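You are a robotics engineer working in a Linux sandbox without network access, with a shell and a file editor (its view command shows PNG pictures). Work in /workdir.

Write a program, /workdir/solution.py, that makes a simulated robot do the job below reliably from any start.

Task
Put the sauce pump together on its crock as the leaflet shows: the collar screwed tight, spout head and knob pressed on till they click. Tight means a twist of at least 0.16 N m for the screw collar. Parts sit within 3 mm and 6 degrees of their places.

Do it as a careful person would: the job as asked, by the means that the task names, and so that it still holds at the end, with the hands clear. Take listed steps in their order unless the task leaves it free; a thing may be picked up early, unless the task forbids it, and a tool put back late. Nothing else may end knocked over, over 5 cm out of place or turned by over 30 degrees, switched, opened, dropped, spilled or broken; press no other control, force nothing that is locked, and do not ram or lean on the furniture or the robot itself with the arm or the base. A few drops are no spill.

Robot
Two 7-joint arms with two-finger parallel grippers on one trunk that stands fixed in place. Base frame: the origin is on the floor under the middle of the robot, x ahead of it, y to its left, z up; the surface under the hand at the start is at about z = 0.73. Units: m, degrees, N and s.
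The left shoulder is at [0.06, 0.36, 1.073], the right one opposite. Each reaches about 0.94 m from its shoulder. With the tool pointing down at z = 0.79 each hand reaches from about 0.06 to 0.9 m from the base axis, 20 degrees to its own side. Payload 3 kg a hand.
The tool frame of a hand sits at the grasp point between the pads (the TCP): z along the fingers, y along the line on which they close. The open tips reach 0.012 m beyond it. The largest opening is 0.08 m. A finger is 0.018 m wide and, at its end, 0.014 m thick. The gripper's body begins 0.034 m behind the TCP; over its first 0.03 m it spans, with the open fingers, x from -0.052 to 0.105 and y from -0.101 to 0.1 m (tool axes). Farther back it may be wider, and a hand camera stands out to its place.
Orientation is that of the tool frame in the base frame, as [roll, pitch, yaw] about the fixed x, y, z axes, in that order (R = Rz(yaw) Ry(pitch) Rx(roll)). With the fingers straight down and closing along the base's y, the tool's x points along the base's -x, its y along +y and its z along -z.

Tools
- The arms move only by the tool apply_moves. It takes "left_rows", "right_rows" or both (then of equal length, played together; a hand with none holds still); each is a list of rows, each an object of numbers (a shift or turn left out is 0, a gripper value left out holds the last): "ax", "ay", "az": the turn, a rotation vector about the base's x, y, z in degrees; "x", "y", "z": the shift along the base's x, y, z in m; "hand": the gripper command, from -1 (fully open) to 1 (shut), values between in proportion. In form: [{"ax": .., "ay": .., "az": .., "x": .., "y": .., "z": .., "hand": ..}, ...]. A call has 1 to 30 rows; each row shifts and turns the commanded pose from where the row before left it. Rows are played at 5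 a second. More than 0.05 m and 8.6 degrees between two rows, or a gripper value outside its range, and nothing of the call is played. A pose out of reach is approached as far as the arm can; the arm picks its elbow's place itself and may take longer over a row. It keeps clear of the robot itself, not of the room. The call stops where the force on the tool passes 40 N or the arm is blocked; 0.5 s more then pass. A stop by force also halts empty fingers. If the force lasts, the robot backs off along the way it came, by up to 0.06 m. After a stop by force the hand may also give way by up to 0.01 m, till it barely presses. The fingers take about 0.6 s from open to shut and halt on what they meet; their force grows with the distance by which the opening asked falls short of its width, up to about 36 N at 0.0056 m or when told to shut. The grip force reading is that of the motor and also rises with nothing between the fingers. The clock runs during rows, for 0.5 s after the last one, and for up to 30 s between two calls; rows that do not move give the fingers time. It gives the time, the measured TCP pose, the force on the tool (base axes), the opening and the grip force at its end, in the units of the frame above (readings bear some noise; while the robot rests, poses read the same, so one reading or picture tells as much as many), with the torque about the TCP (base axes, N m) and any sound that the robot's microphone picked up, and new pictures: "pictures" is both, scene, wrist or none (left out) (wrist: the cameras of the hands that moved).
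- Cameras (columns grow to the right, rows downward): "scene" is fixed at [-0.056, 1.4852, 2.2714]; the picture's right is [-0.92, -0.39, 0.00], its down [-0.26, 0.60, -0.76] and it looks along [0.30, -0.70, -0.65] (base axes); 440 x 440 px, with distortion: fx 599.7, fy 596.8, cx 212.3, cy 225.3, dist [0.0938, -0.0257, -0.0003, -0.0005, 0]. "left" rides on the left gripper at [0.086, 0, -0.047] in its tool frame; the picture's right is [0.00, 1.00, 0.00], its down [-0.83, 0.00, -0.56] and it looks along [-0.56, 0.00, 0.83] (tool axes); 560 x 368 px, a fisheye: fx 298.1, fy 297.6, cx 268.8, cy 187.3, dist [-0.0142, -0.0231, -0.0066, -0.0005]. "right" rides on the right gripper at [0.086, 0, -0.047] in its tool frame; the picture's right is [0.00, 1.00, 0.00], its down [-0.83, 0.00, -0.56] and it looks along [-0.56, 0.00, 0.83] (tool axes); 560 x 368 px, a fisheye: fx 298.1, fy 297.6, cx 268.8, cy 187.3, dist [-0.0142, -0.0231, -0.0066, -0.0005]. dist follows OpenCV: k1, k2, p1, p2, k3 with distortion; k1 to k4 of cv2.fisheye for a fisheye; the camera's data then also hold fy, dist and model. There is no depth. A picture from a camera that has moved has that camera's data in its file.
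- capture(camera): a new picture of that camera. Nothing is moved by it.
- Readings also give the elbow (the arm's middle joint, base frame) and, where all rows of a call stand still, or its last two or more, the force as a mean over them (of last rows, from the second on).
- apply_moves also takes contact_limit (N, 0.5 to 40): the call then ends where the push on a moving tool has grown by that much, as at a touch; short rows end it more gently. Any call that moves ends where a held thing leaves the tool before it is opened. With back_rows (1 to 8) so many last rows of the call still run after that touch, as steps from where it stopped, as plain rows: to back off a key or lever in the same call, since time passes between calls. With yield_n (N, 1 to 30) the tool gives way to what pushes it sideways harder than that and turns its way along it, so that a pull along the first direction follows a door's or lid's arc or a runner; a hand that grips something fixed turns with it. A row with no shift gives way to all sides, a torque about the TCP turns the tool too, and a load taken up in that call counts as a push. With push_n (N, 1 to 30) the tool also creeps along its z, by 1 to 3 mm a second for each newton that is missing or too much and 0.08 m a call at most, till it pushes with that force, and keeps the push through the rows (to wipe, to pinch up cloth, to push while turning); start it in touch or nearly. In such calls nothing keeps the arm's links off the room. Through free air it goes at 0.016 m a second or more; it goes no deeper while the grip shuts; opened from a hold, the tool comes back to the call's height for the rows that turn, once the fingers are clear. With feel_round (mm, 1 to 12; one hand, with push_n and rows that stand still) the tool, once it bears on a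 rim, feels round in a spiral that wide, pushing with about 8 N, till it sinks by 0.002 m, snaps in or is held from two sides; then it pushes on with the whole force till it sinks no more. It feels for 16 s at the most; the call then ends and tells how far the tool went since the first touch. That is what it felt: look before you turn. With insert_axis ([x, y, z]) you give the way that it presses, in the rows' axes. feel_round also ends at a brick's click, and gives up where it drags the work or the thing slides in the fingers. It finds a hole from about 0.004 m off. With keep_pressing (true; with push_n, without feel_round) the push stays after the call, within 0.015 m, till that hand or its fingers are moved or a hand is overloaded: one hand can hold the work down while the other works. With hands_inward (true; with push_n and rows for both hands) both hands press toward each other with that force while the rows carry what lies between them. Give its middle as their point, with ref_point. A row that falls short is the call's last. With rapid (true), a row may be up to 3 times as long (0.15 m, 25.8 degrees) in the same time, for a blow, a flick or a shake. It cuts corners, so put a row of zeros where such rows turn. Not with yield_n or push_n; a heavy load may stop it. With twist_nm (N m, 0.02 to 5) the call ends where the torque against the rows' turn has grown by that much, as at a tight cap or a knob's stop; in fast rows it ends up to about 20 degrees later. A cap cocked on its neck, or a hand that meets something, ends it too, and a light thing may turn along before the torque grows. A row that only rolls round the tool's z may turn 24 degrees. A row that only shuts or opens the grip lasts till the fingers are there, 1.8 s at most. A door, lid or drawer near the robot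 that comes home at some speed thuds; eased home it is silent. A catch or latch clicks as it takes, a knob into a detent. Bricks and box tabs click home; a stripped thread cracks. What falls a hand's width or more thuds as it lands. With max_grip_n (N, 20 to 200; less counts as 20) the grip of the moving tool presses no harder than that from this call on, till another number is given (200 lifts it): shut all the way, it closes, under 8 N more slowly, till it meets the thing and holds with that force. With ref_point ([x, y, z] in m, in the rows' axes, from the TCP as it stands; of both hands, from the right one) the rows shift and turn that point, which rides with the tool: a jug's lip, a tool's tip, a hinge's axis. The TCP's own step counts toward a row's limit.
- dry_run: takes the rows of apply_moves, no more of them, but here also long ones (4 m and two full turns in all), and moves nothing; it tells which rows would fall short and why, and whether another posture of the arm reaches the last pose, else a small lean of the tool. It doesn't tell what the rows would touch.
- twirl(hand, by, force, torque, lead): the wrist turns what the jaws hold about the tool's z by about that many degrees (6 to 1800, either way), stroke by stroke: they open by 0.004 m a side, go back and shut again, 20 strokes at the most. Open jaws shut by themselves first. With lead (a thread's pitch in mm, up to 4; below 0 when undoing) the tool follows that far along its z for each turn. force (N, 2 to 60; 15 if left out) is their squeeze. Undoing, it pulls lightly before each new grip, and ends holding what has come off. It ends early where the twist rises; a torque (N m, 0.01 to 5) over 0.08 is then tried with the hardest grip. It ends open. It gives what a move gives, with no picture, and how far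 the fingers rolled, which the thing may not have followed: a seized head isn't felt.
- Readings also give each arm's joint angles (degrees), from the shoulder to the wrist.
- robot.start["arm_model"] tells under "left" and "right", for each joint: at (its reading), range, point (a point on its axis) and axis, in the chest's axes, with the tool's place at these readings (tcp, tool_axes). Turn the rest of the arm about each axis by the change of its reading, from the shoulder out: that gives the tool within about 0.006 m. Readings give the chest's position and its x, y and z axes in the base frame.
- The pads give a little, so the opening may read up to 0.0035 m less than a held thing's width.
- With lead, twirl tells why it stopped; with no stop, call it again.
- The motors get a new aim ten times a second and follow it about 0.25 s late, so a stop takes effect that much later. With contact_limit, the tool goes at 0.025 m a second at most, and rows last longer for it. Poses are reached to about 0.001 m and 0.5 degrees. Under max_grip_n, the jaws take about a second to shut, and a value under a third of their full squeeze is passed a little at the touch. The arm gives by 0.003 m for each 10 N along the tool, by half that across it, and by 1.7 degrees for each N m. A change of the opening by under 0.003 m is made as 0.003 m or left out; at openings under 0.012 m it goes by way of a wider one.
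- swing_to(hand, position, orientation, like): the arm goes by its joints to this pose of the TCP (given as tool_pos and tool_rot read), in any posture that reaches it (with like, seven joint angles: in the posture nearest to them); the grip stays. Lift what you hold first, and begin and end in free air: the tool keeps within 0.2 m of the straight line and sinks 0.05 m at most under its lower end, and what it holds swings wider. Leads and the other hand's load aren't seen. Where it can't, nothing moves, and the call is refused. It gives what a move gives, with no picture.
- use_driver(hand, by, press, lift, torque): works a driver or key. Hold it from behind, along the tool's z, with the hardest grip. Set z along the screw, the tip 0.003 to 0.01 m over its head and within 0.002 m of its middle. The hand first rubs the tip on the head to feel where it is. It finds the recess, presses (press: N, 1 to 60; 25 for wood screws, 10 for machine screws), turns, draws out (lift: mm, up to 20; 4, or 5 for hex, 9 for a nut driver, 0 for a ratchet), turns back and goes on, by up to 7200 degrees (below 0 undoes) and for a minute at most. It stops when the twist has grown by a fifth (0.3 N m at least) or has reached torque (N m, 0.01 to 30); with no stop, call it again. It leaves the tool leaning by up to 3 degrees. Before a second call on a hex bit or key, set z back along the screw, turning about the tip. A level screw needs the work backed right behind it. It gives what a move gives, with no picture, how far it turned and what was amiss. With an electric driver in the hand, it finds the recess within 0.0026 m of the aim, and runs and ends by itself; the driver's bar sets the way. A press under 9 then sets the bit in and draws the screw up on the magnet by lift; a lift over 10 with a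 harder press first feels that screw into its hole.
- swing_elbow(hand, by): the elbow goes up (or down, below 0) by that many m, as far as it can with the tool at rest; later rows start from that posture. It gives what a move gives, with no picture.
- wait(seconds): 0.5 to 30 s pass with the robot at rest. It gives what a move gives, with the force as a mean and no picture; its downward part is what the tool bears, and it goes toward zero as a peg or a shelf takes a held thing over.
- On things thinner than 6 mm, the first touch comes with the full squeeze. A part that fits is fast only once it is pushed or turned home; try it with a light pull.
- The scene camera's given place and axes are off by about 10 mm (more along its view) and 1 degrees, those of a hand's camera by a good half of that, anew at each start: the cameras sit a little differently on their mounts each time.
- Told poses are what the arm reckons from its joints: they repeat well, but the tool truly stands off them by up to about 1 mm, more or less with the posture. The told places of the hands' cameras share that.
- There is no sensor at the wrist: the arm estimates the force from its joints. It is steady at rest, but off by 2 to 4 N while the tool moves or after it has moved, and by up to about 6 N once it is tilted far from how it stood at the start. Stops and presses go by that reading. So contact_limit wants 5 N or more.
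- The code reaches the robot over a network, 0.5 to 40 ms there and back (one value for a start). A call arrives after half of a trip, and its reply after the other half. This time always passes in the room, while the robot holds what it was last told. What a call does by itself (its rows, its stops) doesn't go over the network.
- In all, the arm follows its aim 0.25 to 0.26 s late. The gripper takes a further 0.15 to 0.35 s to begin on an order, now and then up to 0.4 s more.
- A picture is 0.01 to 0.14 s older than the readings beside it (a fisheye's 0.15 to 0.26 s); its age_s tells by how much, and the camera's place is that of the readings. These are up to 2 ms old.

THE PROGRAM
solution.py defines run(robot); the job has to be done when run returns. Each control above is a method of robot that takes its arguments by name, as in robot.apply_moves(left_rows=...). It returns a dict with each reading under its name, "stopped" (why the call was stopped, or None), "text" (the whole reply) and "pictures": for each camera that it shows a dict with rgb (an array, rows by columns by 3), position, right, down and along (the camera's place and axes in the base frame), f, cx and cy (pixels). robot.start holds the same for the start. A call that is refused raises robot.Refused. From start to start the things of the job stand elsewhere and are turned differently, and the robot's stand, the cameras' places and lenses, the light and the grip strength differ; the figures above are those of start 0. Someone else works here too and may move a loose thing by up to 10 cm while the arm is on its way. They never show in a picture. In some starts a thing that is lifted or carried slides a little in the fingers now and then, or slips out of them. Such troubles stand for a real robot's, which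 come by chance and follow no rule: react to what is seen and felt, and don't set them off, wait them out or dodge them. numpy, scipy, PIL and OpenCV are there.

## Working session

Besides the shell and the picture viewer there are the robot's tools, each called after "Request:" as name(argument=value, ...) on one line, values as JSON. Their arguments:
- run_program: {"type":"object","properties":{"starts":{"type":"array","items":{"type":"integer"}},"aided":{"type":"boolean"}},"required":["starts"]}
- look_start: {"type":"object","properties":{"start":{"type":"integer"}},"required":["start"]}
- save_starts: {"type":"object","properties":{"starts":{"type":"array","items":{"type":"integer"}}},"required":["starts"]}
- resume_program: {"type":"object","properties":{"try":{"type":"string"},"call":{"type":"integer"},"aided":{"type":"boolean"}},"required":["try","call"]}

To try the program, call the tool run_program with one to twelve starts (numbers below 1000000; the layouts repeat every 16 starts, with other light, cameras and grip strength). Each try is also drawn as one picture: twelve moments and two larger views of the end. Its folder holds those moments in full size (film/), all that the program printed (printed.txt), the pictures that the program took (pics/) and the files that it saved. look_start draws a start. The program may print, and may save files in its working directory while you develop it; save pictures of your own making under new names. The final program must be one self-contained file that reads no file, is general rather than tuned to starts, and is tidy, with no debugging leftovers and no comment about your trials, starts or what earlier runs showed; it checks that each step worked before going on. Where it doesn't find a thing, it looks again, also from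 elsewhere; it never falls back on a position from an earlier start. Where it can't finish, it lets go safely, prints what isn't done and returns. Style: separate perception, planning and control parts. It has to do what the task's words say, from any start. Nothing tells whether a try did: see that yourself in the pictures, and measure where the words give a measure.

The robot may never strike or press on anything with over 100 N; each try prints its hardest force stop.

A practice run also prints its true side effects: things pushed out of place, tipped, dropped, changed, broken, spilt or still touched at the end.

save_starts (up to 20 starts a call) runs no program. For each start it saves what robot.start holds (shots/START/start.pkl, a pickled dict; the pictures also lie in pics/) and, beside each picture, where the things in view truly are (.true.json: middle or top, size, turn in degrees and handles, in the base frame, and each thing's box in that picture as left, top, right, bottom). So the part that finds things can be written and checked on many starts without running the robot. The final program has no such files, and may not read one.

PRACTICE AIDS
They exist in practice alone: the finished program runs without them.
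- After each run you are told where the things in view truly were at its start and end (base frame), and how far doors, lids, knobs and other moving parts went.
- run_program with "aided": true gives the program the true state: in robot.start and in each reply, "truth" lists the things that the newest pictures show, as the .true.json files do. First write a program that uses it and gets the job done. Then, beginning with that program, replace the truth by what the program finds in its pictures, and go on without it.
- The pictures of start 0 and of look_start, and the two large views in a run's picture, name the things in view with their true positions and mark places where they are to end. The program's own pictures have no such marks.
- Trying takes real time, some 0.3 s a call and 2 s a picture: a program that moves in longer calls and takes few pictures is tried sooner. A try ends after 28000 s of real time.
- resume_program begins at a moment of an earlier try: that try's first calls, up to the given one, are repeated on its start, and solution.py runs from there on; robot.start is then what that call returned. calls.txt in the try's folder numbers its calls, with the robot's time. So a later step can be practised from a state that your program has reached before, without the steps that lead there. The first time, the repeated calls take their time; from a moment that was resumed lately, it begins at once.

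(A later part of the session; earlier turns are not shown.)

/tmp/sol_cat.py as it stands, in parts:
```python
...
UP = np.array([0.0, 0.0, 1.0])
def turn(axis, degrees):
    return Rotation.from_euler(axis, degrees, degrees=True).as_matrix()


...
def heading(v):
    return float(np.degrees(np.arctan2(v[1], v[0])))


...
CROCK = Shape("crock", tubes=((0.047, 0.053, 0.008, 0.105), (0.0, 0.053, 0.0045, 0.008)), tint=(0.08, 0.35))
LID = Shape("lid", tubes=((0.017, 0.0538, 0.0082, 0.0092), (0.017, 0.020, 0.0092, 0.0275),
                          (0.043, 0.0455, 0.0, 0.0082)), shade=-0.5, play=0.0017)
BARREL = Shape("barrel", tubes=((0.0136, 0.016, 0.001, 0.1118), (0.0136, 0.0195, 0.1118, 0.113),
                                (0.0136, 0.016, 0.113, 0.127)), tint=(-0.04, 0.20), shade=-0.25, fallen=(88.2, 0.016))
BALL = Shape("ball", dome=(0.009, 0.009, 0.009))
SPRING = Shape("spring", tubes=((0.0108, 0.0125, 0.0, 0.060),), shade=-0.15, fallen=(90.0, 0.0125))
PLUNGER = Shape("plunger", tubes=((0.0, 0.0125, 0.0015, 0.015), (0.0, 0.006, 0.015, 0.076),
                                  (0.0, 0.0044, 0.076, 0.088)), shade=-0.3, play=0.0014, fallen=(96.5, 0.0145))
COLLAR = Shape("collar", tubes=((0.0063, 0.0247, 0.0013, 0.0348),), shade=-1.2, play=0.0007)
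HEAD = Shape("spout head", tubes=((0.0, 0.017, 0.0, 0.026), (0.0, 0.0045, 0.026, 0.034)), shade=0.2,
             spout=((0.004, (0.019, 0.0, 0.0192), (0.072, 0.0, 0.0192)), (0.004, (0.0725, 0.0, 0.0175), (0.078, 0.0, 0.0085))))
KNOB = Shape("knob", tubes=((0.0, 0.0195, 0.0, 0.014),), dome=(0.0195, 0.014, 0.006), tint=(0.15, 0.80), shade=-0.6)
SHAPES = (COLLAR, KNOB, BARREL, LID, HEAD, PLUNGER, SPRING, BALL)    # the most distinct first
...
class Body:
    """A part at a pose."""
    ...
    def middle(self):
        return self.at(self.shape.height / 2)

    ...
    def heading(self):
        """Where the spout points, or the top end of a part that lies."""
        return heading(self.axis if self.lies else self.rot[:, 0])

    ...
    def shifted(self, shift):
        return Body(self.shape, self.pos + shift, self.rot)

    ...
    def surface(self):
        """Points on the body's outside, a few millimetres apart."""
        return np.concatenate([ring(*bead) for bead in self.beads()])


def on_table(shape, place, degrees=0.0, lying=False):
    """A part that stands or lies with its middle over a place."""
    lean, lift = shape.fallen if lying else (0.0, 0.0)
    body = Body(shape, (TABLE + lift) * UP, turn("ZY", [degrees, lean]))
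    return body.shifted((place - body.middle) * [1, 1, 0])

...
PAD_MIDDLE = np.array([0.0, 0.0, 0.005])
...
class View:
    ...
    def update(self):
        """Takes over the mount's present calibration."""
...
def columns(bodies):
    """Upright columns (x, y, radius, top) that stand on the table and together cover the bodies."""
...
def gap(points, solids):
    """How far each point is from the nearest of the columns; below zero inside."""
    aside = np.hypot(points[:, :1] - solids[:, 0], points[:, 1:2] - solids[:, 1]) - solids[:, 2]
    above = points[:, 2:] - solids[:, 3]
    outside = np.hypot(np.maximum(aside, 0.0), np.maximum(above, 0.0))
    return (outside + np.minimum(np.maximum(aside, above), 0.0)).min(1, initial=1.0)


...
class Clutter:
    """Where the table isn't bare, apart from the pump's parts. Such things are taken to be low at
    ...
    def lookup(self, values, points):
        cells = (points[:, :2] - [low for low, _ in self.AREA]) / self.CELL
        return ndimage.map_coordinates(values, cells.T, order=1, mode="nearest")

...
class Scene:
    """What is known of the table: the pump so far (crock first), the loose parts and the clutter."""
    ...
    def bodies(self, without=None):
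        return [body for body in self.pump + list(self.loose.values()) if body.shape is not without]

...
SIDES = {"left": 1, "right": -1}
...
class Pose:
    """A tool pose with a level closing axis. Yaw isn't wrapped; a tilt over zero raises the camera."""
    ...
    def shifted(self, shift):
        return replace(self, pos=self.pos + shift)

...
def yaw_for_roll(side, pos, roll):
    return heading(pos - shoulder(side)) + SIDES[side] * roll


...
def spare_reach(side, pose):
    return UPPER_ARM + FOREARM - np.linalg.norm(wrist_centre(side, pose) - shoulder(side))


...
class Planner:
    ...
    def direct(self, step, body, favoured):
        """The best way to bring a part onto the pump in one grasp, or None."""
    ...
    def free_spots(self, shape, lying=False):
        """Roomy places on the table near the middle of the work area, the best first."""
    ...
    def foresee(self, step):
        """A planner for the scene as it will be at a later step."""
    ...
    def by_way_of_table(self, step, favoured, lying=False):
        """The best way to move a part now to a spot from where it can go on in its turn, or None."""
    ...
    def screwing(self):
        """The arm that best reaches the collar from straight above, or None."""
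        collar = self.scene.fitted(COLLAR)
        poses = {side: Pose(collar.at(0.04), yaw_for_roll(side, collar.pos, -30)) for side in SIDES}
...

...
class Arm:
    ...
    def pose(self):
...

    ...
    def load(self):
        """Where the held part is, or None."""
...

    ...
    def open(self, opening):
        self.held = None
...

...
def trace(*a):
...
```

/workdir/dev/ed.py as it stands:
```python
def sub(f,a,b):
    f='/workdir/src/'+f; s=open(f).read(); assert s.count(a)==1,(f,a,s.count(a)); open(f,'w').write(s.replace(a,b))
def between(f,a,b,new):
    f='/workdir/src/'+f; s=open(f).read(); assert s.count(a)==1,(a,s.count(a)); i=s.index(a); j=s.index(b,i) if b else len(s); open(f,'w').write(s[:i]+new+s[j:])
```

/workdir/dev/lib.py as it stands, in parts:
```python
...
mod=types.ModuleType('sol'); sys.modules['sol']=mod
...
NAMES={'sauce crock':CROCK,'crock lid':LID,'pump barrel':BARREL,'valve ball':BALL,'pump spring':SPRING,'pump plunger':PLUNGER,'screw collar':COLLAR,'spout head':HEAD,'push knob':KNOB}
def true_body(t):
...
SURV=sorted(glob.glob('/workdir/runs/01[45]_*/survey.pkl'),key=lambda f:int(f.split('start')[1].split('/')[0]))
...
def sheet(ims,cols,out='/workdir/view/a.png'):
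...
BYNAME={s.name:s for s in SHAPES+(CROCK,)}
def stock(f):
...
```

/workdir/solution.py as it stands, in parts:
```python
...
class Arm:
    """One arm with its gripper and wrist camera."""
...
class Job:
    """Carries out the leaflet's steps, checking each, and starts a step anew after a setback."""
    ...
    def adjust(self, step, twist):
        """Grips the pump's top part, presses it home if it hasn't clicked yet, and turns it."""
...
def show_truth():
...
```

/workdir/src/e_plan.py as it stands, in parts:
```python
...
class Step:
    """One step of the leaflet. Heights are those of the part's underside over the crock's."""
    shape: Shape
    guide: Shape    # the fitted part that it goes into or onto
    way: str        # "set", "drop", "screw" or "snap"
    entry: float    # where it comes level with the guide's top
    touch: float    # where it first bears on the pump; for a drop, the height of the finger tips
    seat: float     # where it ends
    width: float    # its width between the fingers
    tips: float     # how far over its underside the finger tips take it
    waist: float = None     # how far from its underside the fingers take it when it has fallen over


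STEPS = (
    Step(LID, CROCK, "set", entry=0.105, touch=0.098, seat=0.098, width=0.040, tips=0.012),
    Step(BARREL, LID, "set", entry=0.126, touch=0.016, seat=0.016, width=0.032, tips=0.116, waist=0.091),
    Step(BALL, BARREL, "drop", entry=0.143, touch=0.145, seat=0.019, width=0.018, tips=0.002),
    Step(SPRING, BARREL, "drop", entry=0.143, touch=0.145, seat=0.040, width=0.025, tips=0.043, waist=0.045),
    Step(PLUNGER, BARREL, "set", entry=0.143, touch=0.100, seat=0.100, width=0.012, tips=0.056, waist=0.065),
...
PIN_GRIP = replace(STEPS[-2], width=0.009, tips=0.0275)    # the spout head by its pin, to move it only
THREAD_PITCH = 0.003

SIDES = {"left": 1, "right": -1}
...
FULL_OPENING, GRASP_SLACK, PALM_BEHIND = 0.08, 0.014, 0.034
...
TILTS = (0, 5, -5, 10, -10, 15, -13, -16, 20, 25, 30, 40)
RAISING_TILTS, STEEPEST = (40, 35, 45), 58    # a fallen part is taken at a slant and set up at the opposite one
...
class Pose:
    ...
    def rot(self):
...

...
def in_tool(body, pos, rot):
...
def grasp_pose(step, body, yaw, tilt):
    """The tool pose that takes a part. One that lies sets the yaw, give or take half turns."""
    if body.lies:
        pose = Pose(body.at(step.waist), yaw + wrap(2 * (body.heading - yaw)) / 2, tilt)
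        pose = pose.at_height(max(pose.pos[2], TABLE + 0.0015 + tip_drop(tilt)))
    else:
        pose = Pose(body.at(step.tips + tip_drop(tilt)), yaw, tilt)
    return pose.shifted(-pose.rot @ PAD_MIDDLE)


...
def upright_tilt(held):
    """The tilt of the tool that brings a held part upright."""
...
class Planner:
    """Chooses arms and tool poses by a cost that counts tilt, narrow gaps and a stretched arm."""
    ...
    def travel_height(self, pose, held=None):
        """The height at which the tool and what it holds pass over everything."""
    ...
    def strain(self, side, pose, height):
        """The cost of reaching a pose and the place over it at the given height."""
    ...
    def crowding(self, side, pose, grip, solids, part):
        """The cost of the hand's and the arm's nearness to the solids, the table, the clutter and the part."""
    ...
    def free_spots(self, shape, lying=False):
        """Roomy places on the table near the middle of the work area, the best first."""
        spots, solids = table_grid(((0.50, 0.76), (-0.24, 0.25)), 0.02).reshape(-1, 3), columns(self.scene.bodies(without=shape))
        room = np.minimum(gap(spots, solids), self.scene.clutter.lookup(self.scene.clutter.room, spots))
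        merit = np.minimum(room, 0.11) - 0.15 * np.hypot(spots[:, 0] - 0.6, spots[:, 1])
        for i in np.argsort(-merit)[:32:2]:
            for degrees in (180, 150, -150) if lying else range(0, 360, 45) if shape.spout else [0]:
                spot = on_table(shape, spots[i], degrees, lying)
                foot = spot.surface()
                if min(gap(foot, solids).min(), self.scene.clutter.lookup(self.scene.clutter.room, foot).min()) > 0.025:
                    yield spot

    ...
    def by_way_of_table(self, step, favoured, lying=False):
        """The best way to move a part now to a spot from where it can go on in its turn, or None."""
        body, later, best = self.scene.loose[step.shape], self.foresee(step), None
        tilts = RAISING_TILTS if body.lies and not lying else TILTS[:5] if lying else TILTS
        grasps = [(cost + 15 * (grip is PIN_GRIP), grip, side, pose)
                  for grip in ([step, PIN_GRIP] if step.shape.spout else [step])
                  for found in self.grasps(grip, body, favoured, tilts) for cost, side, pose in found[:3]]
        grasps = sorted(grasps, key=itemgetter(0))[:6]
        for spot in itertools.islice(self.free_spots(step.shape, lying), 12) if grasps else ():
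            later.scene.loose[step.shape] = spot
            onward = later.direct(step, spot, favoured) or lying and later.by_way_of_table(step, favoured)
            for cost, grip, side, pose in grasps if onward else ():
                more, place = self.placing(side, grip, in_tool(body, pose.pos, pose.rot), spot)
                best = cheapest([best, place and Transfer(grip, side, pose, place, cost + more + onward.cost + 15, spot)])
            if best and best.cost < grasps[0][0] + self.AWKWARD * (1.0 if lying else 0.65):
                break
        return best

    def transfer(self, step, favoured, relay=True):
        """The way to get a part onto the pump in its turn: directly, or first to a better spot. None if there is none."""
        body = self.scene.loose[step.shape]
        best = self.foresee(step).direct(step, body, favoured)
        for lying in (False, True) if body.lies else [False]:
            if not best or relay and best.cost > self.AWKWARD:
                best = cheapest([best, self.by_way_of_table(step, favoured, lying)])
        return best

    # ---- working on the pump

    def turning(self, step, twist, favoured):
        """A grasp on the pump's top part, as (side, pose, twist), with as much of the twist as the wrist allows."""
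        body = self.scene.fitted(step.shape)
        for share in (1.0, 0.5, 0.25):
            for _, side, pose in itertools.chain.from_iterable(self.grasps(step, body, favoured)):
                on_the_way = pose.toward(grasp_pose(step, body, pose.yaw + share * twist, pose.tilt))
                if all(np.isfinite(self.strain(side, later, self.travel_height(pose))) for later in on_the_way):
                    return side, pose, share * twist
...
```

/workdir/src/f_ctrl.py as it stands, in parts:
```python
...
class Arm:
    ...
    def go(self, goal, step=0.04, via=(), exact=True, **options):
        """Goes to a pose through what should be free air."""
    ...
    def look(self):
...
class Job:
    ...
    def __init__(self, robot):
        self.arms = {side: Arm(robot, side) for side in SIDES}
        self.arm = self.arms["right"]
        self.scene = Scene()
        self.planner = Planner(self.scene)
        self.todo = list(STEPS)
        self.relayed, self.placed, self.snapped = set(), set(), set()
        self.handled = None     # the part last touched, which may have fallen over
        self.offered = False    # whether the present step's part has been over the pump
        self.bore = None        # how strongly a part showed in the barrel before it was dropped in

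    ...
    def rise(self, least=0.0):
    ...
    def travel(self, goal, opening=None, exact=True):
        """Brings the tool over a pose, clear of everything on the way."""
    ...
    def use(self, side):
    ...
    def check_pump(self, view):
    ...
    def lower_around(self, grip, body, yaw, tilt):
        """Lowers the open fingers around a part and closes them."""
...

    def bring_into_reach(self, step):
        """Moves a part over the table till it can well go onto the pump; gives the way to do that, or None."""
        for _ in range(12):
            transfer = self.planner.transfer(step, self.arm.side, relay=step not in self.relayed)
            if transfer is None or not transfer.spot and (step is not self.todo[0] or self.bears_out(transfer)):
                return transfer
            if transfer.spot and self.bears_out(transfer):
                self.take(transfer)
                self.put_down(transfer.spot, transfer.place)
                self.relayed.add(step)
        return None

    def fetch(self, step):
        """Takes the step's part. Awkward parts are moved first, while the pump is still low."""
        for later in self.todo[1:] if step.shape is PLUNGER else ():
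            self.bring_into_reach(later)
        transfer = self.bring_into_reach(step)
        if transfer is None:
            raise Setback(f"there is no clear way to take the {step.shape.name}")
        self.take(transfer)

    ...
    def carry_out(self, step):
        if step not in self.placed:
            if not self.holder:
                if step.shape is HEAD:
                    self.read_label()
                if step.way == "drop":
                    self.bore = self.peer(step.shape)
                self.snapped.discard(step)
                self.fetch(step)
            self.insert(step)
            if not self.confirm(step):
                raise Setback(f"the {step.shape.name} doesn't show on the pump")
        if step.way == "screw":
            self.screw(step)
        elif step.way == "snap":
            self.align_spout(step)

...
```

```bash
cd /workdir/dev; python - <<'EOF'
from ed import *
sub('e_plan.py','''        tilts = RAISING_TILTS if body.lies and not lying else TILTS[:5] if lying else TILTS
        grasps = [(cost + 15 * (grip is PIN_GRIP), grip, side, pose)
                  for grip in ([step, PIN_GRIP] if step.shape.spout else [step])
                  for found in self.grasps(grip, body, favoured, tilts) for cost, side, pose in found[:3]]
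''','''        tilts, grips = RAISING_TILTS if body.lies and not lying else TILTS, [step, PIN_GRIP] if step.shape.spout else [step]
        if lying:
            grips = [replace(step, waist=waist) for waist in np.linspace(step.waist, 0.024, 3)]
        grasps = [(cost + 15 * (grip is PIN_GRIP), grip, side, pose) for grip in grips
                  for found in self.grasps(grip, body, favoured, tilts) for cost, side, pose in found[:3]]
''')
EOF
cat > t40.py <<'EOF'
from lib import *
mod.trace=lambda *a:None
label,B,C=pickle.load(open('/tmp/s107.pkl','rb')); B=[Body(BYNAME[n],p,r) for n,p,r in B]
S=Scene(); S.pump=B[:2]; S.loose={b.shape:b for b in B[2:]}; S.clutter=Clutter.__new__(Clutter); S.clutter.__dict__.update(C); S.label=label; P=Planner(S)
def chain(step):
    out=''
    for k in range(4):
        t0=time.time(); t=P.transfer(step,'left',relay=k==0)
        out+=' | '+('NONE' if t is None else f"{t.side[0]} tilt {t.grasp.tilt:+.0f}->{t.place.tilt:+.0f} c{t.cost:.0f} w{t.grip.waist:.3f} {t.spot and (t.spot.middle[:2].round(2),t.spot.lies)}")+f' {time.time()-t0:.0f}s'
        if t is None or not t.spot: break
        S.loose[step.shape]=t.spot
    return out
if __name__=='__main__': print(chain(STEPS[1]))
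EOF
python t40.py
```

```text
 | NONE 15s
```

```bash
cd /workdir/dev; cat > t41.py <<'EOF'
from t40 import *
st=STEPS[1]; b=S.loose[BARREL]; later=P.foresee(st)
for lying in (True,False):
  for spot in itertools.islice(P.free_spots(BARREL,lying),14):
    later.scene.loose[BARREL]=spot
    if lying:
        g=[[(round(c),s[0]) for c,s,p in gg[:1]] for gg in later.grasps(st,spot,'left',RAISING_TILTS)]
        t=later.by_way_of_table(st,'left')
    else: g=None; t=later.direct(st,spot,'left')
    print(spot.middle[:2].round(2),round(spot.heading),g,t and (round(t.cost),t.spot and t.spot.pos.round(2)))
print([(x.shape.name,x.middle[:2].round(2)) for x in S.bodies()])
EOF
python t41.py
```

```text
[0.7 0.1] 180 [[], [], []] None
[0.7 0.1] 150 [[], [], []] None
[0.7 0.1] -150 [[(5, 'l')], [(7, 'l')], [(26, 'l')]] None
[0.72 0.12] 180 [[], [], []] None
[0.72 0.12] 150 [[], [], []] None
[0.72 0.12] -150 [[(20, 'l')], [(13, 'l')], []] None
[0.68 0.1 ] 180 [[], [(35, 'l')], []] None
[0.68 0.1 ] -150 [[(2, 'l')], [(20, 'l')], [(11, 'l')]] None
[ 0.74 -0.1 ] 180 [[(21, 'r')], [(22, 'l')], [(28, 'r')]] (43, array([0.7 , 0.1 , 0.73]))
[ 0.74 -0.1 ] 150 [[], [], []] None
[ 0.74 -0.1 ] -150 [[], [], []] None
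[0.74 0.14] 180 [[], [], []] None
[0.74 0.14] 150 [[], [], []] None
[0.74 0.14] -150 [[], [], []] None
[0.7 0.1] 0 None (0, None)
[0.72 0.12] 0 None (0, None)
[0.68 0.1 ] 0 None (0, None)
[ 0.74 -0.1 ] 0 None (4, None)
[0.66 0.06] 0 None (0, None)
[0.74 0.14] 0 None (0, None)
[0.66 0.1 ] 0 None (0, None)
[0.64 0.02] 0 None (0, None)
[0.74 0.16] 0 None (0, None)
[0.74 0.08] 0 None (0, None)
[0.72 0.08] 0 None (0, None)
[ 0.74 -0.22] 0 None (4, None)
[ 0.72 -0.1 ] 0 None (4, None)
[0.66 0.04] 0 None (0, None)
[('crock', array([0.53, 0.07])), ('lid', array([0.53, 0.07])), ('collar', array([ 0.63, -0.15])), ('knob', array([0.63, 0.19])), ('barrel', array([0.63, 0.02])), ('spout head', array([ 0.51, -0.1 ])), ('plunger', array([ 0.59, -0.31])), ('spring', array([ 0.61, -0.05])), ('ball', array([ 0.72, -0.  ]))]
```

```bash
cd /workdir/dev; python - <<'EOF'
from ed import *
sub('e_plan.py','''                  for found in self.grasps(grip, body, favoured, tilts) for cost, side, pose in found[:3]]
''','''                  for found in self.grasps(grip, body, favoured, tilts) for cost, side, pose in found[:3]
                  if lying or abs(upright_tilt(in_tool(body, pose.pos, pose.rot))) <= STEEPEST]
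''')
sub('e_plan.py','for degrees in (180, 150, -150) if lying','for degrees in (180, 150, -150, 120, -120, 90, -90) if lying')
sub('e_plan.py','itertools.islice(self.free_spots(step.shape, lying), 12) if grasps','itertools.islice(self.free_spots(step.shape, lying), 48 if lying else 12) if grasps')
EOF
python t40.py
cat > t42.py <<'EOF'
from lib import *
mod.trace=lambda *a:None
rng=np.random.default_rng(int(sys.argv[1]))
for f in SURV[int(sys.argv[1])::2]:
    V,M,T,B,d=stock(f); out=f.split('/')[-2][4:]
    C=Clutter(V,list(B.values()))
    for i in (1,3,4):
        S=Scene(); S.pump=[B['crock']]; S.loose={b.shape:b for n,b in B.items() if n!='crock'}; S.clutter=C; S.label=heading(T['crock'].rot[:,0])
        P=Planner(S).foresee(STEPS[i]); S=P.scene; st=STEPS[i]; b=S.loose.pop(st.shape)
        for k in range(50):
            a=rng.uniform(-180,180); l=on_table(st.shape,b.pos+turn('z',a)[:,0]*(st.shape.height/2+st.shape.radius),a,True); pts=l.surface()
            if gap(pts,columns(S.bodies())).min()>0.002 and C.lookup(C.room,pts).min()>0.002: break
        S.loose[st.shape]=l; t0=time.time(); out+=f' || {st.shape.name[:3]} '
        for k in range(4):
            t=P.transfer(st,'left',relay=k==0); out+='NONE' if t is None else f"{'L' if t.spot and t.spot.lies else 'U' if t.spot else 'P'}{t.cost:.0f} "
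            if t is None or not t.spot: break
            S.loose[st.shape]=t.spot
        out+=f' {time.time()-t0:.0f}s'
    print(out,flush=True)
EOF
(timeout 500 python t42.py 0 > /tmp/o0 & timeout 500 python t42.py 1 > /tmp/o1; wait); cat /tmp/o0 /tmp/o1
```

```text
 | l tilt +30->+30 c80 w0.024 (array([0.7, 0.1]), True) 1s | l tilt +40->-48 c24 w0.091 (array([0.7, 0.1]), False) 0s | l tilt +0->+0 c0 w0.091 None 0s
start0 || bar L82 U65 P4  5s || spr L110 P10  14s || plu L33 P17  0s
start2 || bar NONE 0s || spr L137 P20  0s || plu L44 P13  1s
start4 || bar U153 P7  4s || spr P37  0s || plu L29 P6  0s
start6 || bar NONE 0s || spr NONE 0s || plu L175 P6  1s
start8 || bar U162 P0  3s || spr L61 P17  0s || plu P8  0s
start10 || bar L64 U24 P0  6s || spr L61 P18  1s || plu L38 P9  7s
start12 || bar NONE 0s || spr L66 P24  2s || plu L73 P31  3s
start15 || bar L56 U33 P0  3s || spr L61 P13  1s || plu L77 P15  1s
start1 || bar U29 P0  2s || spr P168  0s || plu NONE 1s
start3 || bar NONE 1s || spr P5  0s || plu L37 P12  1s
start5 || bar L98 U41 P9  8s || spr P5  0s || plu L80 P6  0s
start7 || bar NONE 0s || spr L89 P14  0s || plu P153  9s
start9 || bar L218 U25 P0  2s || spr L51 P7  1s || plu L33 P9  0s
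start11 || bar L144 U24 P0  1s || spr L29 P11  1s || plu P10  0s
start14 || bar L109 U43 P0  4s || spr NONE 0s || plu L56 P33  0s
```

```bash
cd /workdir; grep -h "MOVED" runs/02[1-4]*/trace.txt | grep -v "sauce crock" | cut -c1-175; cd dev; cat > t43.py <<'EOF'
from lib import *
mod.trace=lambda *a:None
rng=np.random.default_rng(int(sys.argv[1])); CL=float(sys.argv[2])
for f in SURV[int(sys.argv[1])::2]:
    V,M,T,B,d=stock(f); out=f.split('/')[-2][4:]
    C=Clutter(V,list(B.values())); t0=time.time()
    for i in range(8):
      out+=f' | {STEPS[i].shape.name[:3]} '
      for rep in range(2):
        S=Scene(); S.pump=[B['crock']]; S.loose={b.shape:b for n,b in B.items() if n!='crock'}; S.clutter=C; S.label=heading(T['crock'].rot[:,0])
        P=Planner(S).foresee(STEPS[i]); S=P.scene; st=STEPS[i]; b=S.loose.pop(st.shape)
        for k in range(200):
            l=b.shifted(turn('z',rng.uniform(-180,180))[:,0]*rng.uniform(.05,.1)); pts=l.surface()
            if gap(pts,columns(S.bodies())).min()>CL and C.lookup(C.room,pts).min()>CL: break
        S.loose[st.shape]=l
        t=P.transfer(st,'left'); out+=f'NONE{l.pos[:2].round(2)}d{np.hypot(*(l.pos-S.pump[0].pos)[:2]):.3f} ' if t is None else f"{'U' if t.spot else ''}{t.cost:.0f} "
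    print(out,f'{time.time()-t0:.0f}s',flush=True)
EOF
(timeout 550 python t43.py 0 .015 > /tmp/o0 & timeout 550 python t43.py 1 .015 > /tmp/o1; wait); cat /tmp/o0 /tmp/o1
```

```text
   MOVED crock lid [0.703, 0.211, 0.744] -> [0.65, 0.193, 0.744] yaw 90.0 91.0 call 34 tcps [0.7034, 0.21, 0.7954] [0.38, -0.4796, 1.0802]
   MOVED crock lid [0.65, 0.193, 0.744] -> [0.63, 0.187, 0.744] yaw 91.0 91.0 call 35 tcps [0.703, 0.2097, 0.795] [0.3801, -0.4797, 1.0802]
   MOVED screw collar [0.625, 0.194, 0.747] -> [0.71, 0.196, 0.748] yaw -126.0 -132.0 call 175 tcps [0.3799, 0.4801, 1.0803] [0.6244, 0.1925, 0.8022]
   MOVED screw collar [0.71, 0.196, 0.748] -> [0.72, 0.196, 0.747] yaw -132.0 -134.0 call 176 tcps [0.3799, 0.4801, 1.0803] [0.6244, 0.1925, 0.8026]
   MOVED spout head [0.766, -0.087, 0.747] -> [0.793, -0.15, 0.747] yaw -59.0 -56.0 call 293 tcps [0.3788, 0.4799, 1.0806] [0.7917, -0.0718, 0.8046]
   MOVED crock lid [0.662, 0.128, 0.744] -> [0.659, 0.182, 0.744] yaw 80.0 78.0 call 33 tcps [0.3786, 0.4811, 1.0806] [0.6632, 0.1279, 0.7947]
   MOVED crock lid [0.659, 0.182, 0.744] -> [0.658, 0.193, 0.744] yaw 78.0 78.0 call 34 tcps [0.3787, 0.481, 1.0806] [0.6632, 0.1278, 0.7948]
start0 | lid 18 10  | bar 4 5  | bal 88 NONE[ 0.86 -0.08]d0.137  | spr 6 4  | plu 4 4  | col 10 4  | spo 6 7  | kno 9 12  19s
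start2 | lid 0 0  | bar 19 21  | bal 0 1  | spr 18 1  | plu 19 19  | col 1 0  | spo 35 29  | kno 1 2  24s
start4 | lid 1 1  | bar 7 7  | bal 3 2  | spr 2 3  | plu 3 3  | col 4 4  | spo 49 25  | kno 4 6  11s
start6 | lid 2 0  | bar 0 13  | bal 20 3  | spr 8 NONE[0.75 0.06]d0.088  | plu 15 1  | col 2 0  | spo 28 8  | kno 17 1  27s
start8 | lid 1 0  | bar 4 4  | bal 88 0  | spr 2 2  | plu 0 18  | col 0 0  | spo 6 10  | kno 0 2  24s
start10 | lid 1 0  | bar 4 4  | bal 0 NONE[ 0.63 -0.01]d0.085  | spr 6 5  | plu 4 4  | col 1 0  | spo 21 11  | kno 1 1  29s
start12 | lid 0 0  | bar 8 1  | bal 26 5  | spr 6 1  | plu 7 7  | col 38 51  | spo 7 8  | kno 3 1  30s
start15 | lid 2 0  | bar 4 4  | bal 2 NONE[ 0.71 -0.1 ]d0.086  | spr 42 33  | plu 4 4  | col 0 0  | spo 4 4  | kno 1 1  25s
start1 | lid 0 0  | bar 0 1  | bal 12 16  | spr 0 18  | plu 17 0  | col 0 1  | spo 40 33  | kno 22 162  23s
start3 | lid 0 0  | bar 0 0  | bal 15 15  | spr 0 0  | plu 0 0  | col 0 0  | spo 70 2  | kno 0 0  21s
start5 | lid 5 4  | bar 4 4  | bal 5 5  | spr 4 5  | plu 20 4  | col 10 8  | spo 6 6  | kno 4 4  12s
start7 | lid 1 1  | bar 3 0  | bal 19 4  | spr 0 0  | plu 1 0  | col 1 0  | spo 2 19  | kno 21 1  14s
start9 | lid 0 0  | bar 4 4  | bal 25 5  | spr 4 27  | plu 4 4  | col 0 0  | spo 16 25  | kno 3 1  21s
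start11 | lid 0 0  | bar 0 4  | bal 16 0  | spr 2 0  | plu 5 4  | col 4 4  | spo 3 6  | kno NONE[0.61 0.13]d0.092 17  22s
start14 | lid 2 0  | bar 0 0  | bal 0 1  | spr 27 12  | plu 1 11  | col 0 0  | spo NONE[0.83 0.04]d0.144 85  | kno 1 1  76s
```

```bash
cd /workdir/dev; cat > t44.py <<'EOF'
from lib import *
import json
L=[]
for f in SURV:
    d=pickle.load(open(f,'rb')); T={t['name']:t for t in d['truth']}
    if not all(n in T for n in NAMES): print('missing',f); continue
    bd=T['small parts board']['centre']; L.append((f,{NAMES[n]:(np.array(T[n]['centre'][:2]),true_body(T[n])) for n in NAMES},np.array(bd[:2])))
if __name__=='__main__':
    for sh in (CROCK,)+SHAPES:
        P=np.array([l[sh][0]-(b-[.55,-.187]) for f,l,b in L]); print(sh.name[:6],'x',np.sort(P[:,0]).round(2)[[0,1,7,-2,-1]],'y',np.sort(P[:,1]).round(2)[[0,1,7,-2,-1]],end='  mingap ')
        g=[min((np.linalg.norm(l[sh][0]-l[o][0])-sh.radius-o.radius,o.name[:4]) for o in l if o is not sh) for f,l,b in L]; print([(round(float(a),3),n) for a,n in sorted(g)[:3]],'to crock',np.sort([np.linalg.norm(l[sh][0]-l[CROCK][0]) for f,l,b in L])[:3].round(3))
    print([tuple(b.round(2).tolist()) for f,l,b in L]); print([(l[LID][0]-l[CROCK][0]).round(2).tolist() for f,l,b in L])
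EOF
python t44.py
```

```text
crock x [0.53 0.55 0.66 0.74 0.74] y [-0.12 -0.05 -0.02  0.07  0.07]  mingap [(0.039, 'spou'), (0.039, 'spri'), (0.04, 'lid')] to crock [0. 0. 0.]
collar x [0.49 0.49 0.57 0.66 0.71] y [-0.16 -0.15  0.1   0.15  0.16]  mingap [(0.026, 'knob'), (0.033, 'knob'), (0.034, 'plun')] to crock [0.121 0.13  0.148]
knob x [0.49 0.49 0.53 0.71 0.78] y [-0.06  0.01  0.13  0.19  0.22]  mingap [(0.026, 'coll'), (0.031, 'spri'), (0.033, 'barr')] to crock [0.115 0.123 0.146]
barrel x [0.49 0.49 0.7  0.79 0.8 ] y [-0.26 -0.26 -0.12  0.01  0.1 ]  mingap [(0.03, 'plun'), (0.033, 'knob'), (0.035, 'spou')] to crock [0.118 0.142 0.148]
lid x [0.51 0.64 0.72 0.75 0.77] y [0.12 0.12 0.14 0.21 0.21]  mingap [(0.036, 'coll'), (0.04, 'coll'), (0.04, 'croc')] to crock [0.147 0.157 0.161]
spout  x [0.51 0.51 0.72 0.76 0.78] y [-0.22 -0.2  -0.08  0.02  0.03]  mingap [(0.035, 'barr'), (0.038, 'knob'), (0.039, 'croc')] to crock [0.109 0.117 0.132]
plunge x [0.51 0.52 0.63 0.79 0.84] y [-0.31 -0.27 -0.16 -0.    0.01]  mingap [(0.03, 'barr'), (0.033, 'spri'), (0.034, 'coll')] to crock [0.111 0.112 0.143]
spring x [0.48 0.48 0.61 0.76 0.8 ] y [-0.3  -0.21 -0.11  0.07  0.17]  mingap [(0.031, 'knob'), (0.033, 'plun'), (0.038, 'barr')] to crock [0.104 0.113 0.119]
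ball x [0.49 0.5  0.62 0.76 0.81] y [-0.3  -0.24 -0.13  0.11  0.12]  mingap [(0.034, 'knob'), (0.041, 'coll'), (0.05, 'spou')] to crock [0.123 0.133 0.14 ]
[(0.6, -0.14), (0.6, -0.09), (0.6, -0.14), (0.55, -0.19), (0.6, -0.09), (0.55, -0.19), (0.55, -0.04), (0.55, -0.09), (0.55, -0.19), (0.55, -0.19), (0.55, -0.19), (0.55, -0.19), (0.55, -0.04), (0.6, -0.04), (0.55, -0.19)]
[[0.04, 0.29], [-0.14, 0.1], [0.01, 0.16], [-0.04, 0.14], [-0.03, 0.17], [-0.01, 0.16], [0.06, 0.17], [0.15, 0.19], [0.07, 0.17], [0.05, 0.19], [0.11, 0.16], [0.22, 0.06], [-0.01, 0.16], [0.08, 0.16], [0.01, 0.17]]
```

```bash
cd /workdir/dev; cat > synth.py <<'EOF'
from t44 import *
mod.trace=lambda *a:None
RANGE={CROCK:((.53,.75),(-.12,.08)),LID:((.51,.78),(.11,.22)),COLLAR:((.49,.8),(-.17,.2)),KNOB:((.49,.8),(-.08,.22)),BARREL:((.49,.81),(-.28,.11)),HEAD:((.5,.79),(-.24,.04)),PLUNGER:((.5,.84),(-.31,.03)),SPRING:((.48,.81),(-.3,.17)),BALL:((.49,.82),(-.3,.13))}
_C={}
def layout(seed):
    rng=np.random.default_rng(seed); f,_,bd=L[seed%len(L)]
    if f not in _C:
        V,M,T,B,d=stock(f); _C[f]=Clutter(V,list(B.values()))
    C=_C[f]; off=bd-[.55,-.187]
    while True:
        out=[]
        for sh,R in RANGE.items():
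            for k in range(100):
                b=on_table(sh,np.r_[[rng.uniform(*r) for r in R]+off,0],rng.uniform(-180,180)); pts=b.surface()
                if C.lookup(C.room,pts).min()>0.022 and all(gap(pts,columns([o])).min()>(.039 if o.shape is CROCK else .029) for o in out): out.append(b); break
            else: break
        else: break
    S=Scene(); S.pump=out[:1]; S.loose={b.shape:b for b in out[1:]}; S.clutter=C; S.label=out[0].heading; return S
def simulate(S,early=(PLUNGER,)):
    P=Planner(S); side='left'; out=''; ok=True; relayed=set()
    def reach(st):
        nonlocal out
        for k in range(3):
            t=P.transfer(st,side,relay=st not in relayed)
            if t is None or not t.spot: return t
            out+=f' [{st.shape.name[:4]} U{t.cost:.0f}{"pin" if t.grip is PIN_GRIP else ""}]'; S.loose[st.shape]=t.spot; relayed.add(st)
    for i,st in enumerate(STEPS):
        if st.shape in early:
            for l in STEPS[i+1:]: reach(l)
        t=reach(st)
        if t is None: ok=False; out+=f' NONE {st.shape.name} {S.loose[st.shape].pos[:2].round(2)} crock {S.pump[0].pos[:2].round(2)}'
        else: side=t.side; out+=f' {t.cost:.0f}'
        del S.loose[st.shape]
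        if st.way!='drop': S.pump.append(Body(st.shape,S.pump[0].pos+st.seat*UP,turn('z',S.label)))
        if st.way=='screw' and P.screwing() is None: ok=False; out+=' NOSCREW'
    return ok,out
if __name__=='__main__':
    for seed in range(int(sys.argv[1]),int(sys.argv[2]),2):
        t0=time.time(); ok,out=simulate(layout(seed)); print(seed,'ok' if ok else 'FAIL',out,f'{time.time()-t0:.0f}s',flush=True)
EOF
export OMP_NUM_THREADS=1 OPENBLAS_NUM_THREADS=1; (timeout 560 python synth.py 0 200 > /tmp/o0 2>&1 & timeout 560 python synth.py 1 200 > /tmp/o1 2>&1; wait); cat /tmp/o0 /tmp/o1 | wc -l; grep -h "FAIL\|Err" /tmp/o0 /tmp/o1; cat /tmp/o0 /tmp/o1 | grep -c "U"; cat /tmp/o0 /tmp/o1 | grep -v FAIL | grep " [0-9][0-9][0-9] \| [7-9][0-9] " | cut -c1-100 | head -20
```

```text
76
0 FAIL  0 0 NONE ball [ 0.85 -0.05] crock [ 0.72 -0.02] 0 4 3 31 1 16s
46 FAIL  13 14 12 11 11 11 NOSCREW 48 12 19s
60 FAIL  3 8 NONE ball [ 0.83 -0.01] crock [0.8 0.1] 39 35 11 8 8 15s
31 FAIL  13 15 42 11 14 13 NOSCREW 28 22 42s
37 FAIL  0 0 NONE ball [0.79 0.1 ] crock [0.68 0.11] 1 0 1 11 5 14s
45 FAIL  0 4 NONE ball [0.84 0.  ] crock [0.71 0.04] 43 4 0 35 0 11s
75 FAIL  0 20 20 4 22 NONE collar [0.84 0.06] crock [0.73 0.12] 32 4 21s
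10
```

```bash
cd /workdir/dev; cat > t45.py <<'EOF'
from synth import *
def picture(S,extra=()):
    C=S.clutter; im=np.where(C.edge[...,None]>0,(200,230,200),(90,90,90)).astype('u1'); im=cv2.resize(im,None,fx=2,fy=2,interpolation=0)
    px=lambda p:(int((p[1]+.62)/.002),int((p[0]-.3)/.002))
    for b in S.bodies():
        for x,y,r,t in columns([b]): cv2.circle(im,px((x,y)),int(r/.002),(0,0,255) if b.shape in extra else (120,60,0),-1)
    im=np.ascontiguousarray(im[::-1,::-1][30:380,110:510])
    return im
if __name__=='__main__':
    ims=[]
    for seed,sh in ((0,BALL),(46,CROCK),(60,BALL),(31,CROCK),(37,BALL),(45,BALL),(75,COLLAR)):
        S=layout(seed); im=picture(S,[sh]); cv2.putText(im,str(seed),(5,20),0,.6,(255,255,255),2); ims.append(im); P=Planner(S); print(seed,S.pump[0].pos.round(3),end=' ')
        if sh is not CROCK:
            t=P.by_way_of_table([s for s in STEPS if s.shape is sh][0],'left'); print('early',t and (round(t.cost),t.side,t.grasp.tilt))
        else: print([round(spare_reach(s,Pose(S.pump[0].pos+z*UP,yaw_for_roll(s,S.pump[0].pos,-30))),3) for s in SIDES for z in (.155,.23)])
    sheet(ims,4)
EOF
rm -f ../view/a.png; python t45.py
```

```text
0 [ 0.72  -0.016  0.73 ] early None
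46 [ 0.779 -0.005  0.73 ] [np.float64(0.0), np.float64(-0.005), np.float64(0.004), np.float64(-0.001)]
60 [0.798 0.103 0.73 ] early None
31 [ 0.779 -0.006  0.73 ] [np.float64(0.0), np.float64(-0.006), np.float64(0.006), np.float64(-0.0)]
37 [0.685 0.111 0.73 ] early (130, 'left', -5)
45 [0.706 0.036 0.73 ] early None
75 [0.731 0.117 0.73 ] early None
```

View /workdir/view/a.png

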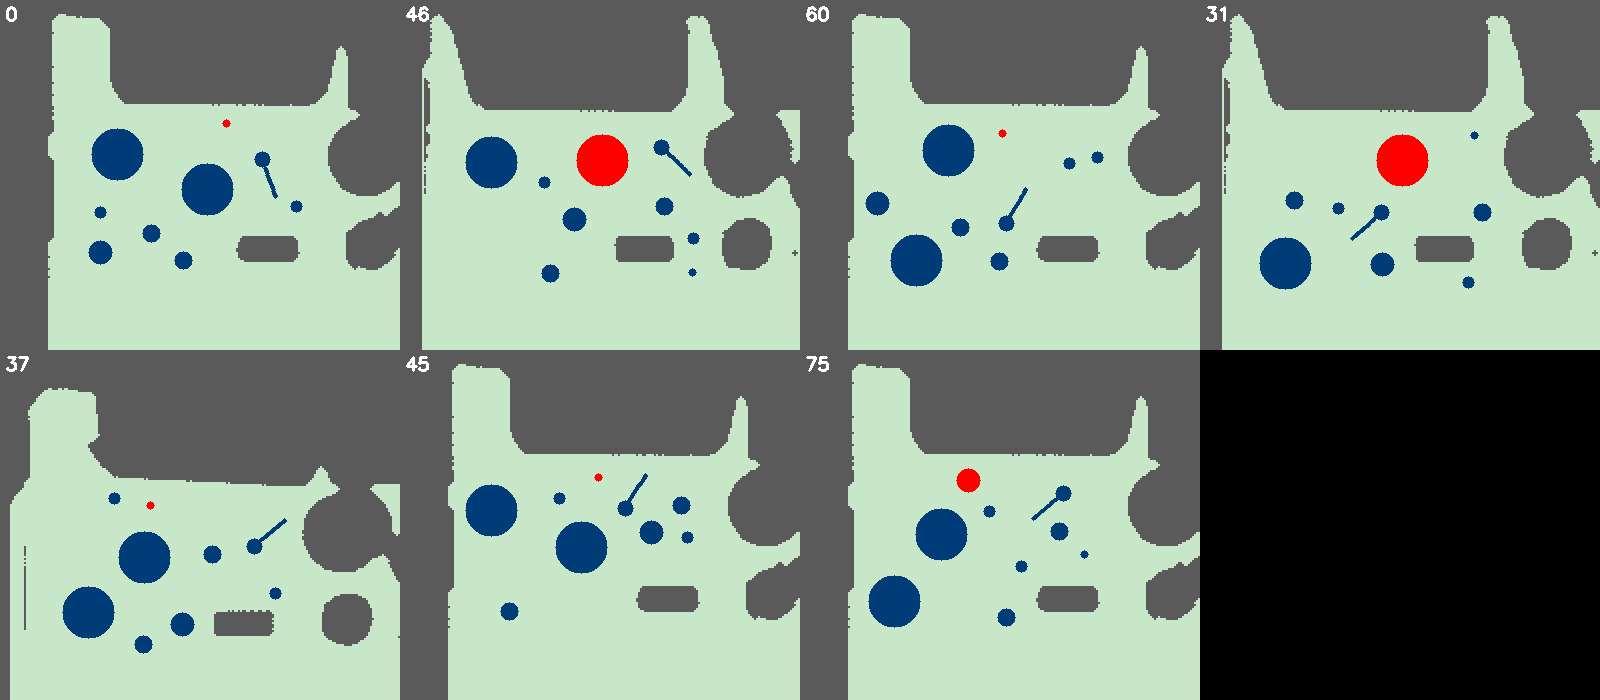

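```bash
cd /workdir/dev; cat > t46.py <<'EOF'
from synth import *
for seed,sh in ((0,BALL),(46,CROCK),(60,BALL),(31,CROCK),(37,BALL),(45,BALL),(75,COLLAR))[int(sys.argv[1])::2]:
    out=f'{seed} '
    for a in range(90,271,30):
        S=layout(seed); S.pump[0]=S.pump[0].shifted(.036*turn('z',a)[:,0]); P=Planner(S)
        g=gap(S.pump[0].surface(),columns(S.loose.values())).min(); out+=f'| {a} g{g*1000:.0f} '
        if sh is CROCK: out+=f"{max(spare_reach(s,Pose(S.pump[0].pos+.23*UP,yaw_for_roll(s,S.pump[0].pos,-30))) for s in SIDES):.3f} "
        else:
            t=P.transfer([s for s in STEPS if s.shape is sh][0],'left'); out+='NONE ' if t is None else f"{'U' if t.spot else ''}{t.cost:.0f} "
    print(out,flush=True)
EOF
export OMP_NUM_THREADS=1 OPENBLAS_NUM_THREADS=1; (timeout 560 python t46.py 0 > /tmp/o0 2>&1 & timeout 560 python t46.py 1 > /tmp/o1 2>&1; wait); cat /tmp/o0 /tmp/o1
```

```text
0 | 90 g44 98 | 120 g35 U103 | 150 g38 U89 | 180 g42 U89 | 210 g55 U92 | 240 g41 U103 | 270 g25 NONE 
60 | 90 g71 54 | 120 g63 60 | 150 g56 NONE | 180 g47 NONE | 210 g49 NONE | 240 g31 NONE | 270 g18 NONE 
37 | 90 g26 U71 | 120 g15 17 | 150 g15 9 | 180 g27 23 | 210 g42 41 | 240 g36 47 | 270 g28 105 
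75 | 90 g39 49 | 120 g25 U46 | 150 g21 U47 | 180 g29 U50 | 210 g45 U60 | 240 g26 NONE | 270 g11 NONE 
46 | 90 g26 0.010 | 120 g23 0.024 | 150 g17 0.030 | 180 g22 0.030 | 210 g36 0.034 | 240 g29 0.028 | 270 g17 0.014 
31 | 90 g35 0.010 | 120 g17 0.024 | 150 g8 0.030 | 180 g11 0.032 | 210 g25 0.035 | 240 g44 0.029 | 270 g55 0.015 
45 | 90 g32 NONE | 120 g50 NONE | 150 g66 NONE | 180 g72 NONE | 210 g57 NONE | 240 g40 NONE | 270 g22 NONE 
```

```bash
cd /workdir/dev; python - <<'EOF'
from ed import *
sub('e_plan.py','''    waist: float = None     # how far from its underside the fingers take it when it has fallen over
''','''    waist: float = None     # how far from its underside the fingers take it when it has fallen over
    aside: float = 0.0      # how far from its axis the fingers take it
''')
sub('e_plan.py','''THREAD_PITCH = 0.003
''','''WALL_GRIP = Step(CROCK, None, "set", entry=0.0, touch=0.0, seat=0.0, width=0.007, tips=0.087, aside=0.05)
THREAD_PITCH = 0.003
''')
sub('e_plan.py','    return pose.shifted(-pose.rot @ PAD_MIDDLE)\n','    return pose.shifted(pose.rot @ ([0.0, step.aside, 0.0] - PAD_MIDDLE))\n')
sub('e_plan.py','''    # ---- working on the pump
''','''    # ---- making room

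    def hardship(self, step):
        """What a step is going to cost at best. The late parts can be moved before the plunger goes in."""
        if step.way == "screw" and not self.foresee(STEPS[-1]).screwing():
            return np.inf
        best = self.foresee(min(step, LAST_LOW_STEP, key=STEPS.index)).transfer(step, None)
        best = best or self.foresee(step).transfer(step, None)
        return best.cost if best else np.inf

    def making_room(self):
        """If the crock stands too much in the way or too far off: the arm, grasp and small shift that help most."""
        costs = {step: self.hardship(step) for step in STEPS}
        crock, best, bound = self.scene.pump[0], None, max(costs.values()) - self.AWKWARD
        trace("hardship", [round(c) if np.isfinite(c) else c for c in costs.values()])  # DEV
        if bound < self.AWKWARD:
            return None
        grasps = sorted(itertools.chain.from_iterable(self.grasps(WALL_GRIP, crock, None, TILTS[:6])), key=itemgetter(0))
        solids, clutter = columns(self.scene.loose.values()), self.scene.clutter
        for shift in (CROCK_SHIFT * turn("z", degrees)[:, 0] for degrees in range(60, 301, 30)):
            later, wall = self.foresee(STEPS[0]), crock.shifted(shift).surface()
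            later.scene.pump = [crock.shifted(shift)]
            way = next(((side, pose, shift) for _, side, pose in grasps if np.isfinite(
                self.strain(side, pose.shifted(shift), self.travel_height(pose))
                + self.crowding(side, pose.shifted(shift), WALL_GRIP, solids, crock.shifted(shift)))), None)
            if way and min(gap(wall, solids).min(), clutter.lookup(clutter.room, wall).min()) > 0.008:
                under = list(itertools.takewhile(lambda cost: cost < bound, map(later.hardship, sorted(costs, key=costs.get)[::-1])))
                if len(under) == len(STEPS):
                    best, bound = way, max(under)
        trace("room", best, bound)  # DEV
        return best

    # ---- working on the pump
''')
sub('e_plan.py','THREAD_PITCH = 0.003\n','LAST_LOW_STEP = STEPS[4]    # after it the pump is tall enough to hinder the hand\nTHREAD_PITCH, CROCK_SHIFT = 0.003, 0.036\n')
sub('f_ctrl.py','if step.shape is PLUNGER else ():','if step is LAST_LOW_STEP else ():')
sub('f_ctrl.py','''    def bring_into_reach(self''','''    def make_room(self):
        """Slides the empty crock a little by its wall, if the job can't well be done where it stands."""
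        way = self.planner.making_room()
        if way:
            side, grasp, shift = way
            arm = self.use(side)
            self.travel(grasp, WALL_GRIP.width + GRASP_SLACK)
            self.check_pump(arm.look())
            self.lower_around(WALL_GRIP, self.scene.pump[0], grasp.yaw, grasp.tilt)
            self.room_made = True
            arm.go(arm.pose.shifted(shift), step=0.003)
            self.scene.pump = [self.scene.pump[0].shifted(shift)]
            arm.open(WALL_GRIP.width + GRASP_SLACK)
            self.rise()
            self.check_pump(arm.look())
        self.room_made = True

    def bring_into_reach(self''')
sub('f_ctrl.py','''        if step not in self.placed:
            if not self.holder:
''','''        if not self.room_made:
            self.make_room()
        if step not in self.placed:
            if not self.holder:
''')
sub('f_ctrl.py','''        self.handled = None     #''','''        self.room_made = False
        self.handled = None     #''')
EOF
cat > t47.py <<'EOF'
from synth import *
for seed in [int(a) for a in sys.argv[1:]]:
    S=layout(seed); P=Planner(S); t0=time.time(); msgs=[]; mod.trace=lambda *a:msgs.append(a); w=P.making_room(); t1=time.time()-t0
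    if w: S.pump[0]=S.pump[0].shifted(w[2])
    ok,out=simulate(S); print(seed,msgs[0][1],w and (w[0],round(w[1].yaw),w[1].tilt,w[2].round(3)),f'{t1:.0f}s','ok' if ok else 'FAIL',out,flush=True)
EOF
export OMP_NUM_THREADS=1 OPENBLAS_NUM_THREADS=1; (timeout 560 python t47.py 0 46 60 31 > /tmp/o0 2>&1 & timeout 560 python t47.py 37 45 75 1 > /tmp/o1 2>&1; wait); cat /tmp/o0 /tmp/o1
```

```text
0 [4, 4, inf, 4, 4, 4, 35, 5] ('right', 50, 0, array([0.   , 0.036, 0.   ])) 26s ok  0 0 98 4 4 3 11 10
46 [14, 16, 15, 15, 14, inf, 48, 16] ('right', 75, 0, array([0.   , 0.036, 0.   ])) 278s ok  8 10 11 35 7 7 33 13
60 [7, 10, inf, 39, 39, 11, 10, 10] ('left', 4, 0, array([0.   , 0.036, 0.   ])) 49s ok  0 4 54 46 45 8 3 2
31 [13, 15, 46, 14, 14, inf, 30, 22] ('right', 78, 0, array([0.   , 0.036, 0.   ])) 110s ok  8 14 19 10 9 10 36 14
37 [4, 4, inf, 5, 4, 5, 11, 5] ('right', 71, 0, array([-0.031,  0.018,  0.   ])) 54s ok  1 0 9 0 0 1 7 3
45 [4, 4, inf, 43, 4, 4, 39, 4] None 28s FAIL  0 4 NONE ball [0.84 0.  ] crock [0.71 0.04] 43 4 0 35 0
75 [4, 21, 20, 4, 22, inf, 36, 4] ('left', -48, 0, array([0.   , 0.036, 0.   ])) 54s ok  0 20 23 0 8 49 45 4
1 [4, 10, 5, 4, 21, 5, 6, 43] None 10s ok  0 8 1 0 21 5 2 39
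```

```bash
cd /workdir/dev; python - <<'EOF'
from ed import *
sub('e_plan.py','for degrees in range(60, 301, 30)):','for degrees in (180, 150, 210, 120, 240, 90, 270, 60, 300)):')
sub('e_plan.py','''                    best, bound = way, max(under)
''','''                    best, bound = way, max(under) - 10
                    if bound < self.AWKWARD:
                        break
''')
EOF
cat > /workdir/src/z_test.py <<'EOF'

CROCK_SHIFT = 0.075
_first = []
def _hardship(self, step):
    _first.append(self.scene.pump[0].pos)
    return 1000 if np.allclose(_first[0], _first[-1]) else 0
Planner.hardship = _hardship
_insert, _align = Job.insert, Job.align_spout
def _loose_insert(self, step):
    real, Arm.snap = Arm.snap, lambda self, depth: True
    try: _insert(self, step)
    finally: Arm.snap = real
    self.snapped.discard(step)
Job.insert = _loose_insert
def _twisted_align(self, step):
    _align(self, step)
    trace("TEST twist by 20"); self.adjust(step, 20); show_truth()
    _align(self, step)
Job.align_spout = _twisted_align
EOF
cd ..; cat src/[a-z]_*.py > solution.py; python -m py_compile solution.py
```

```text
(no output)
```

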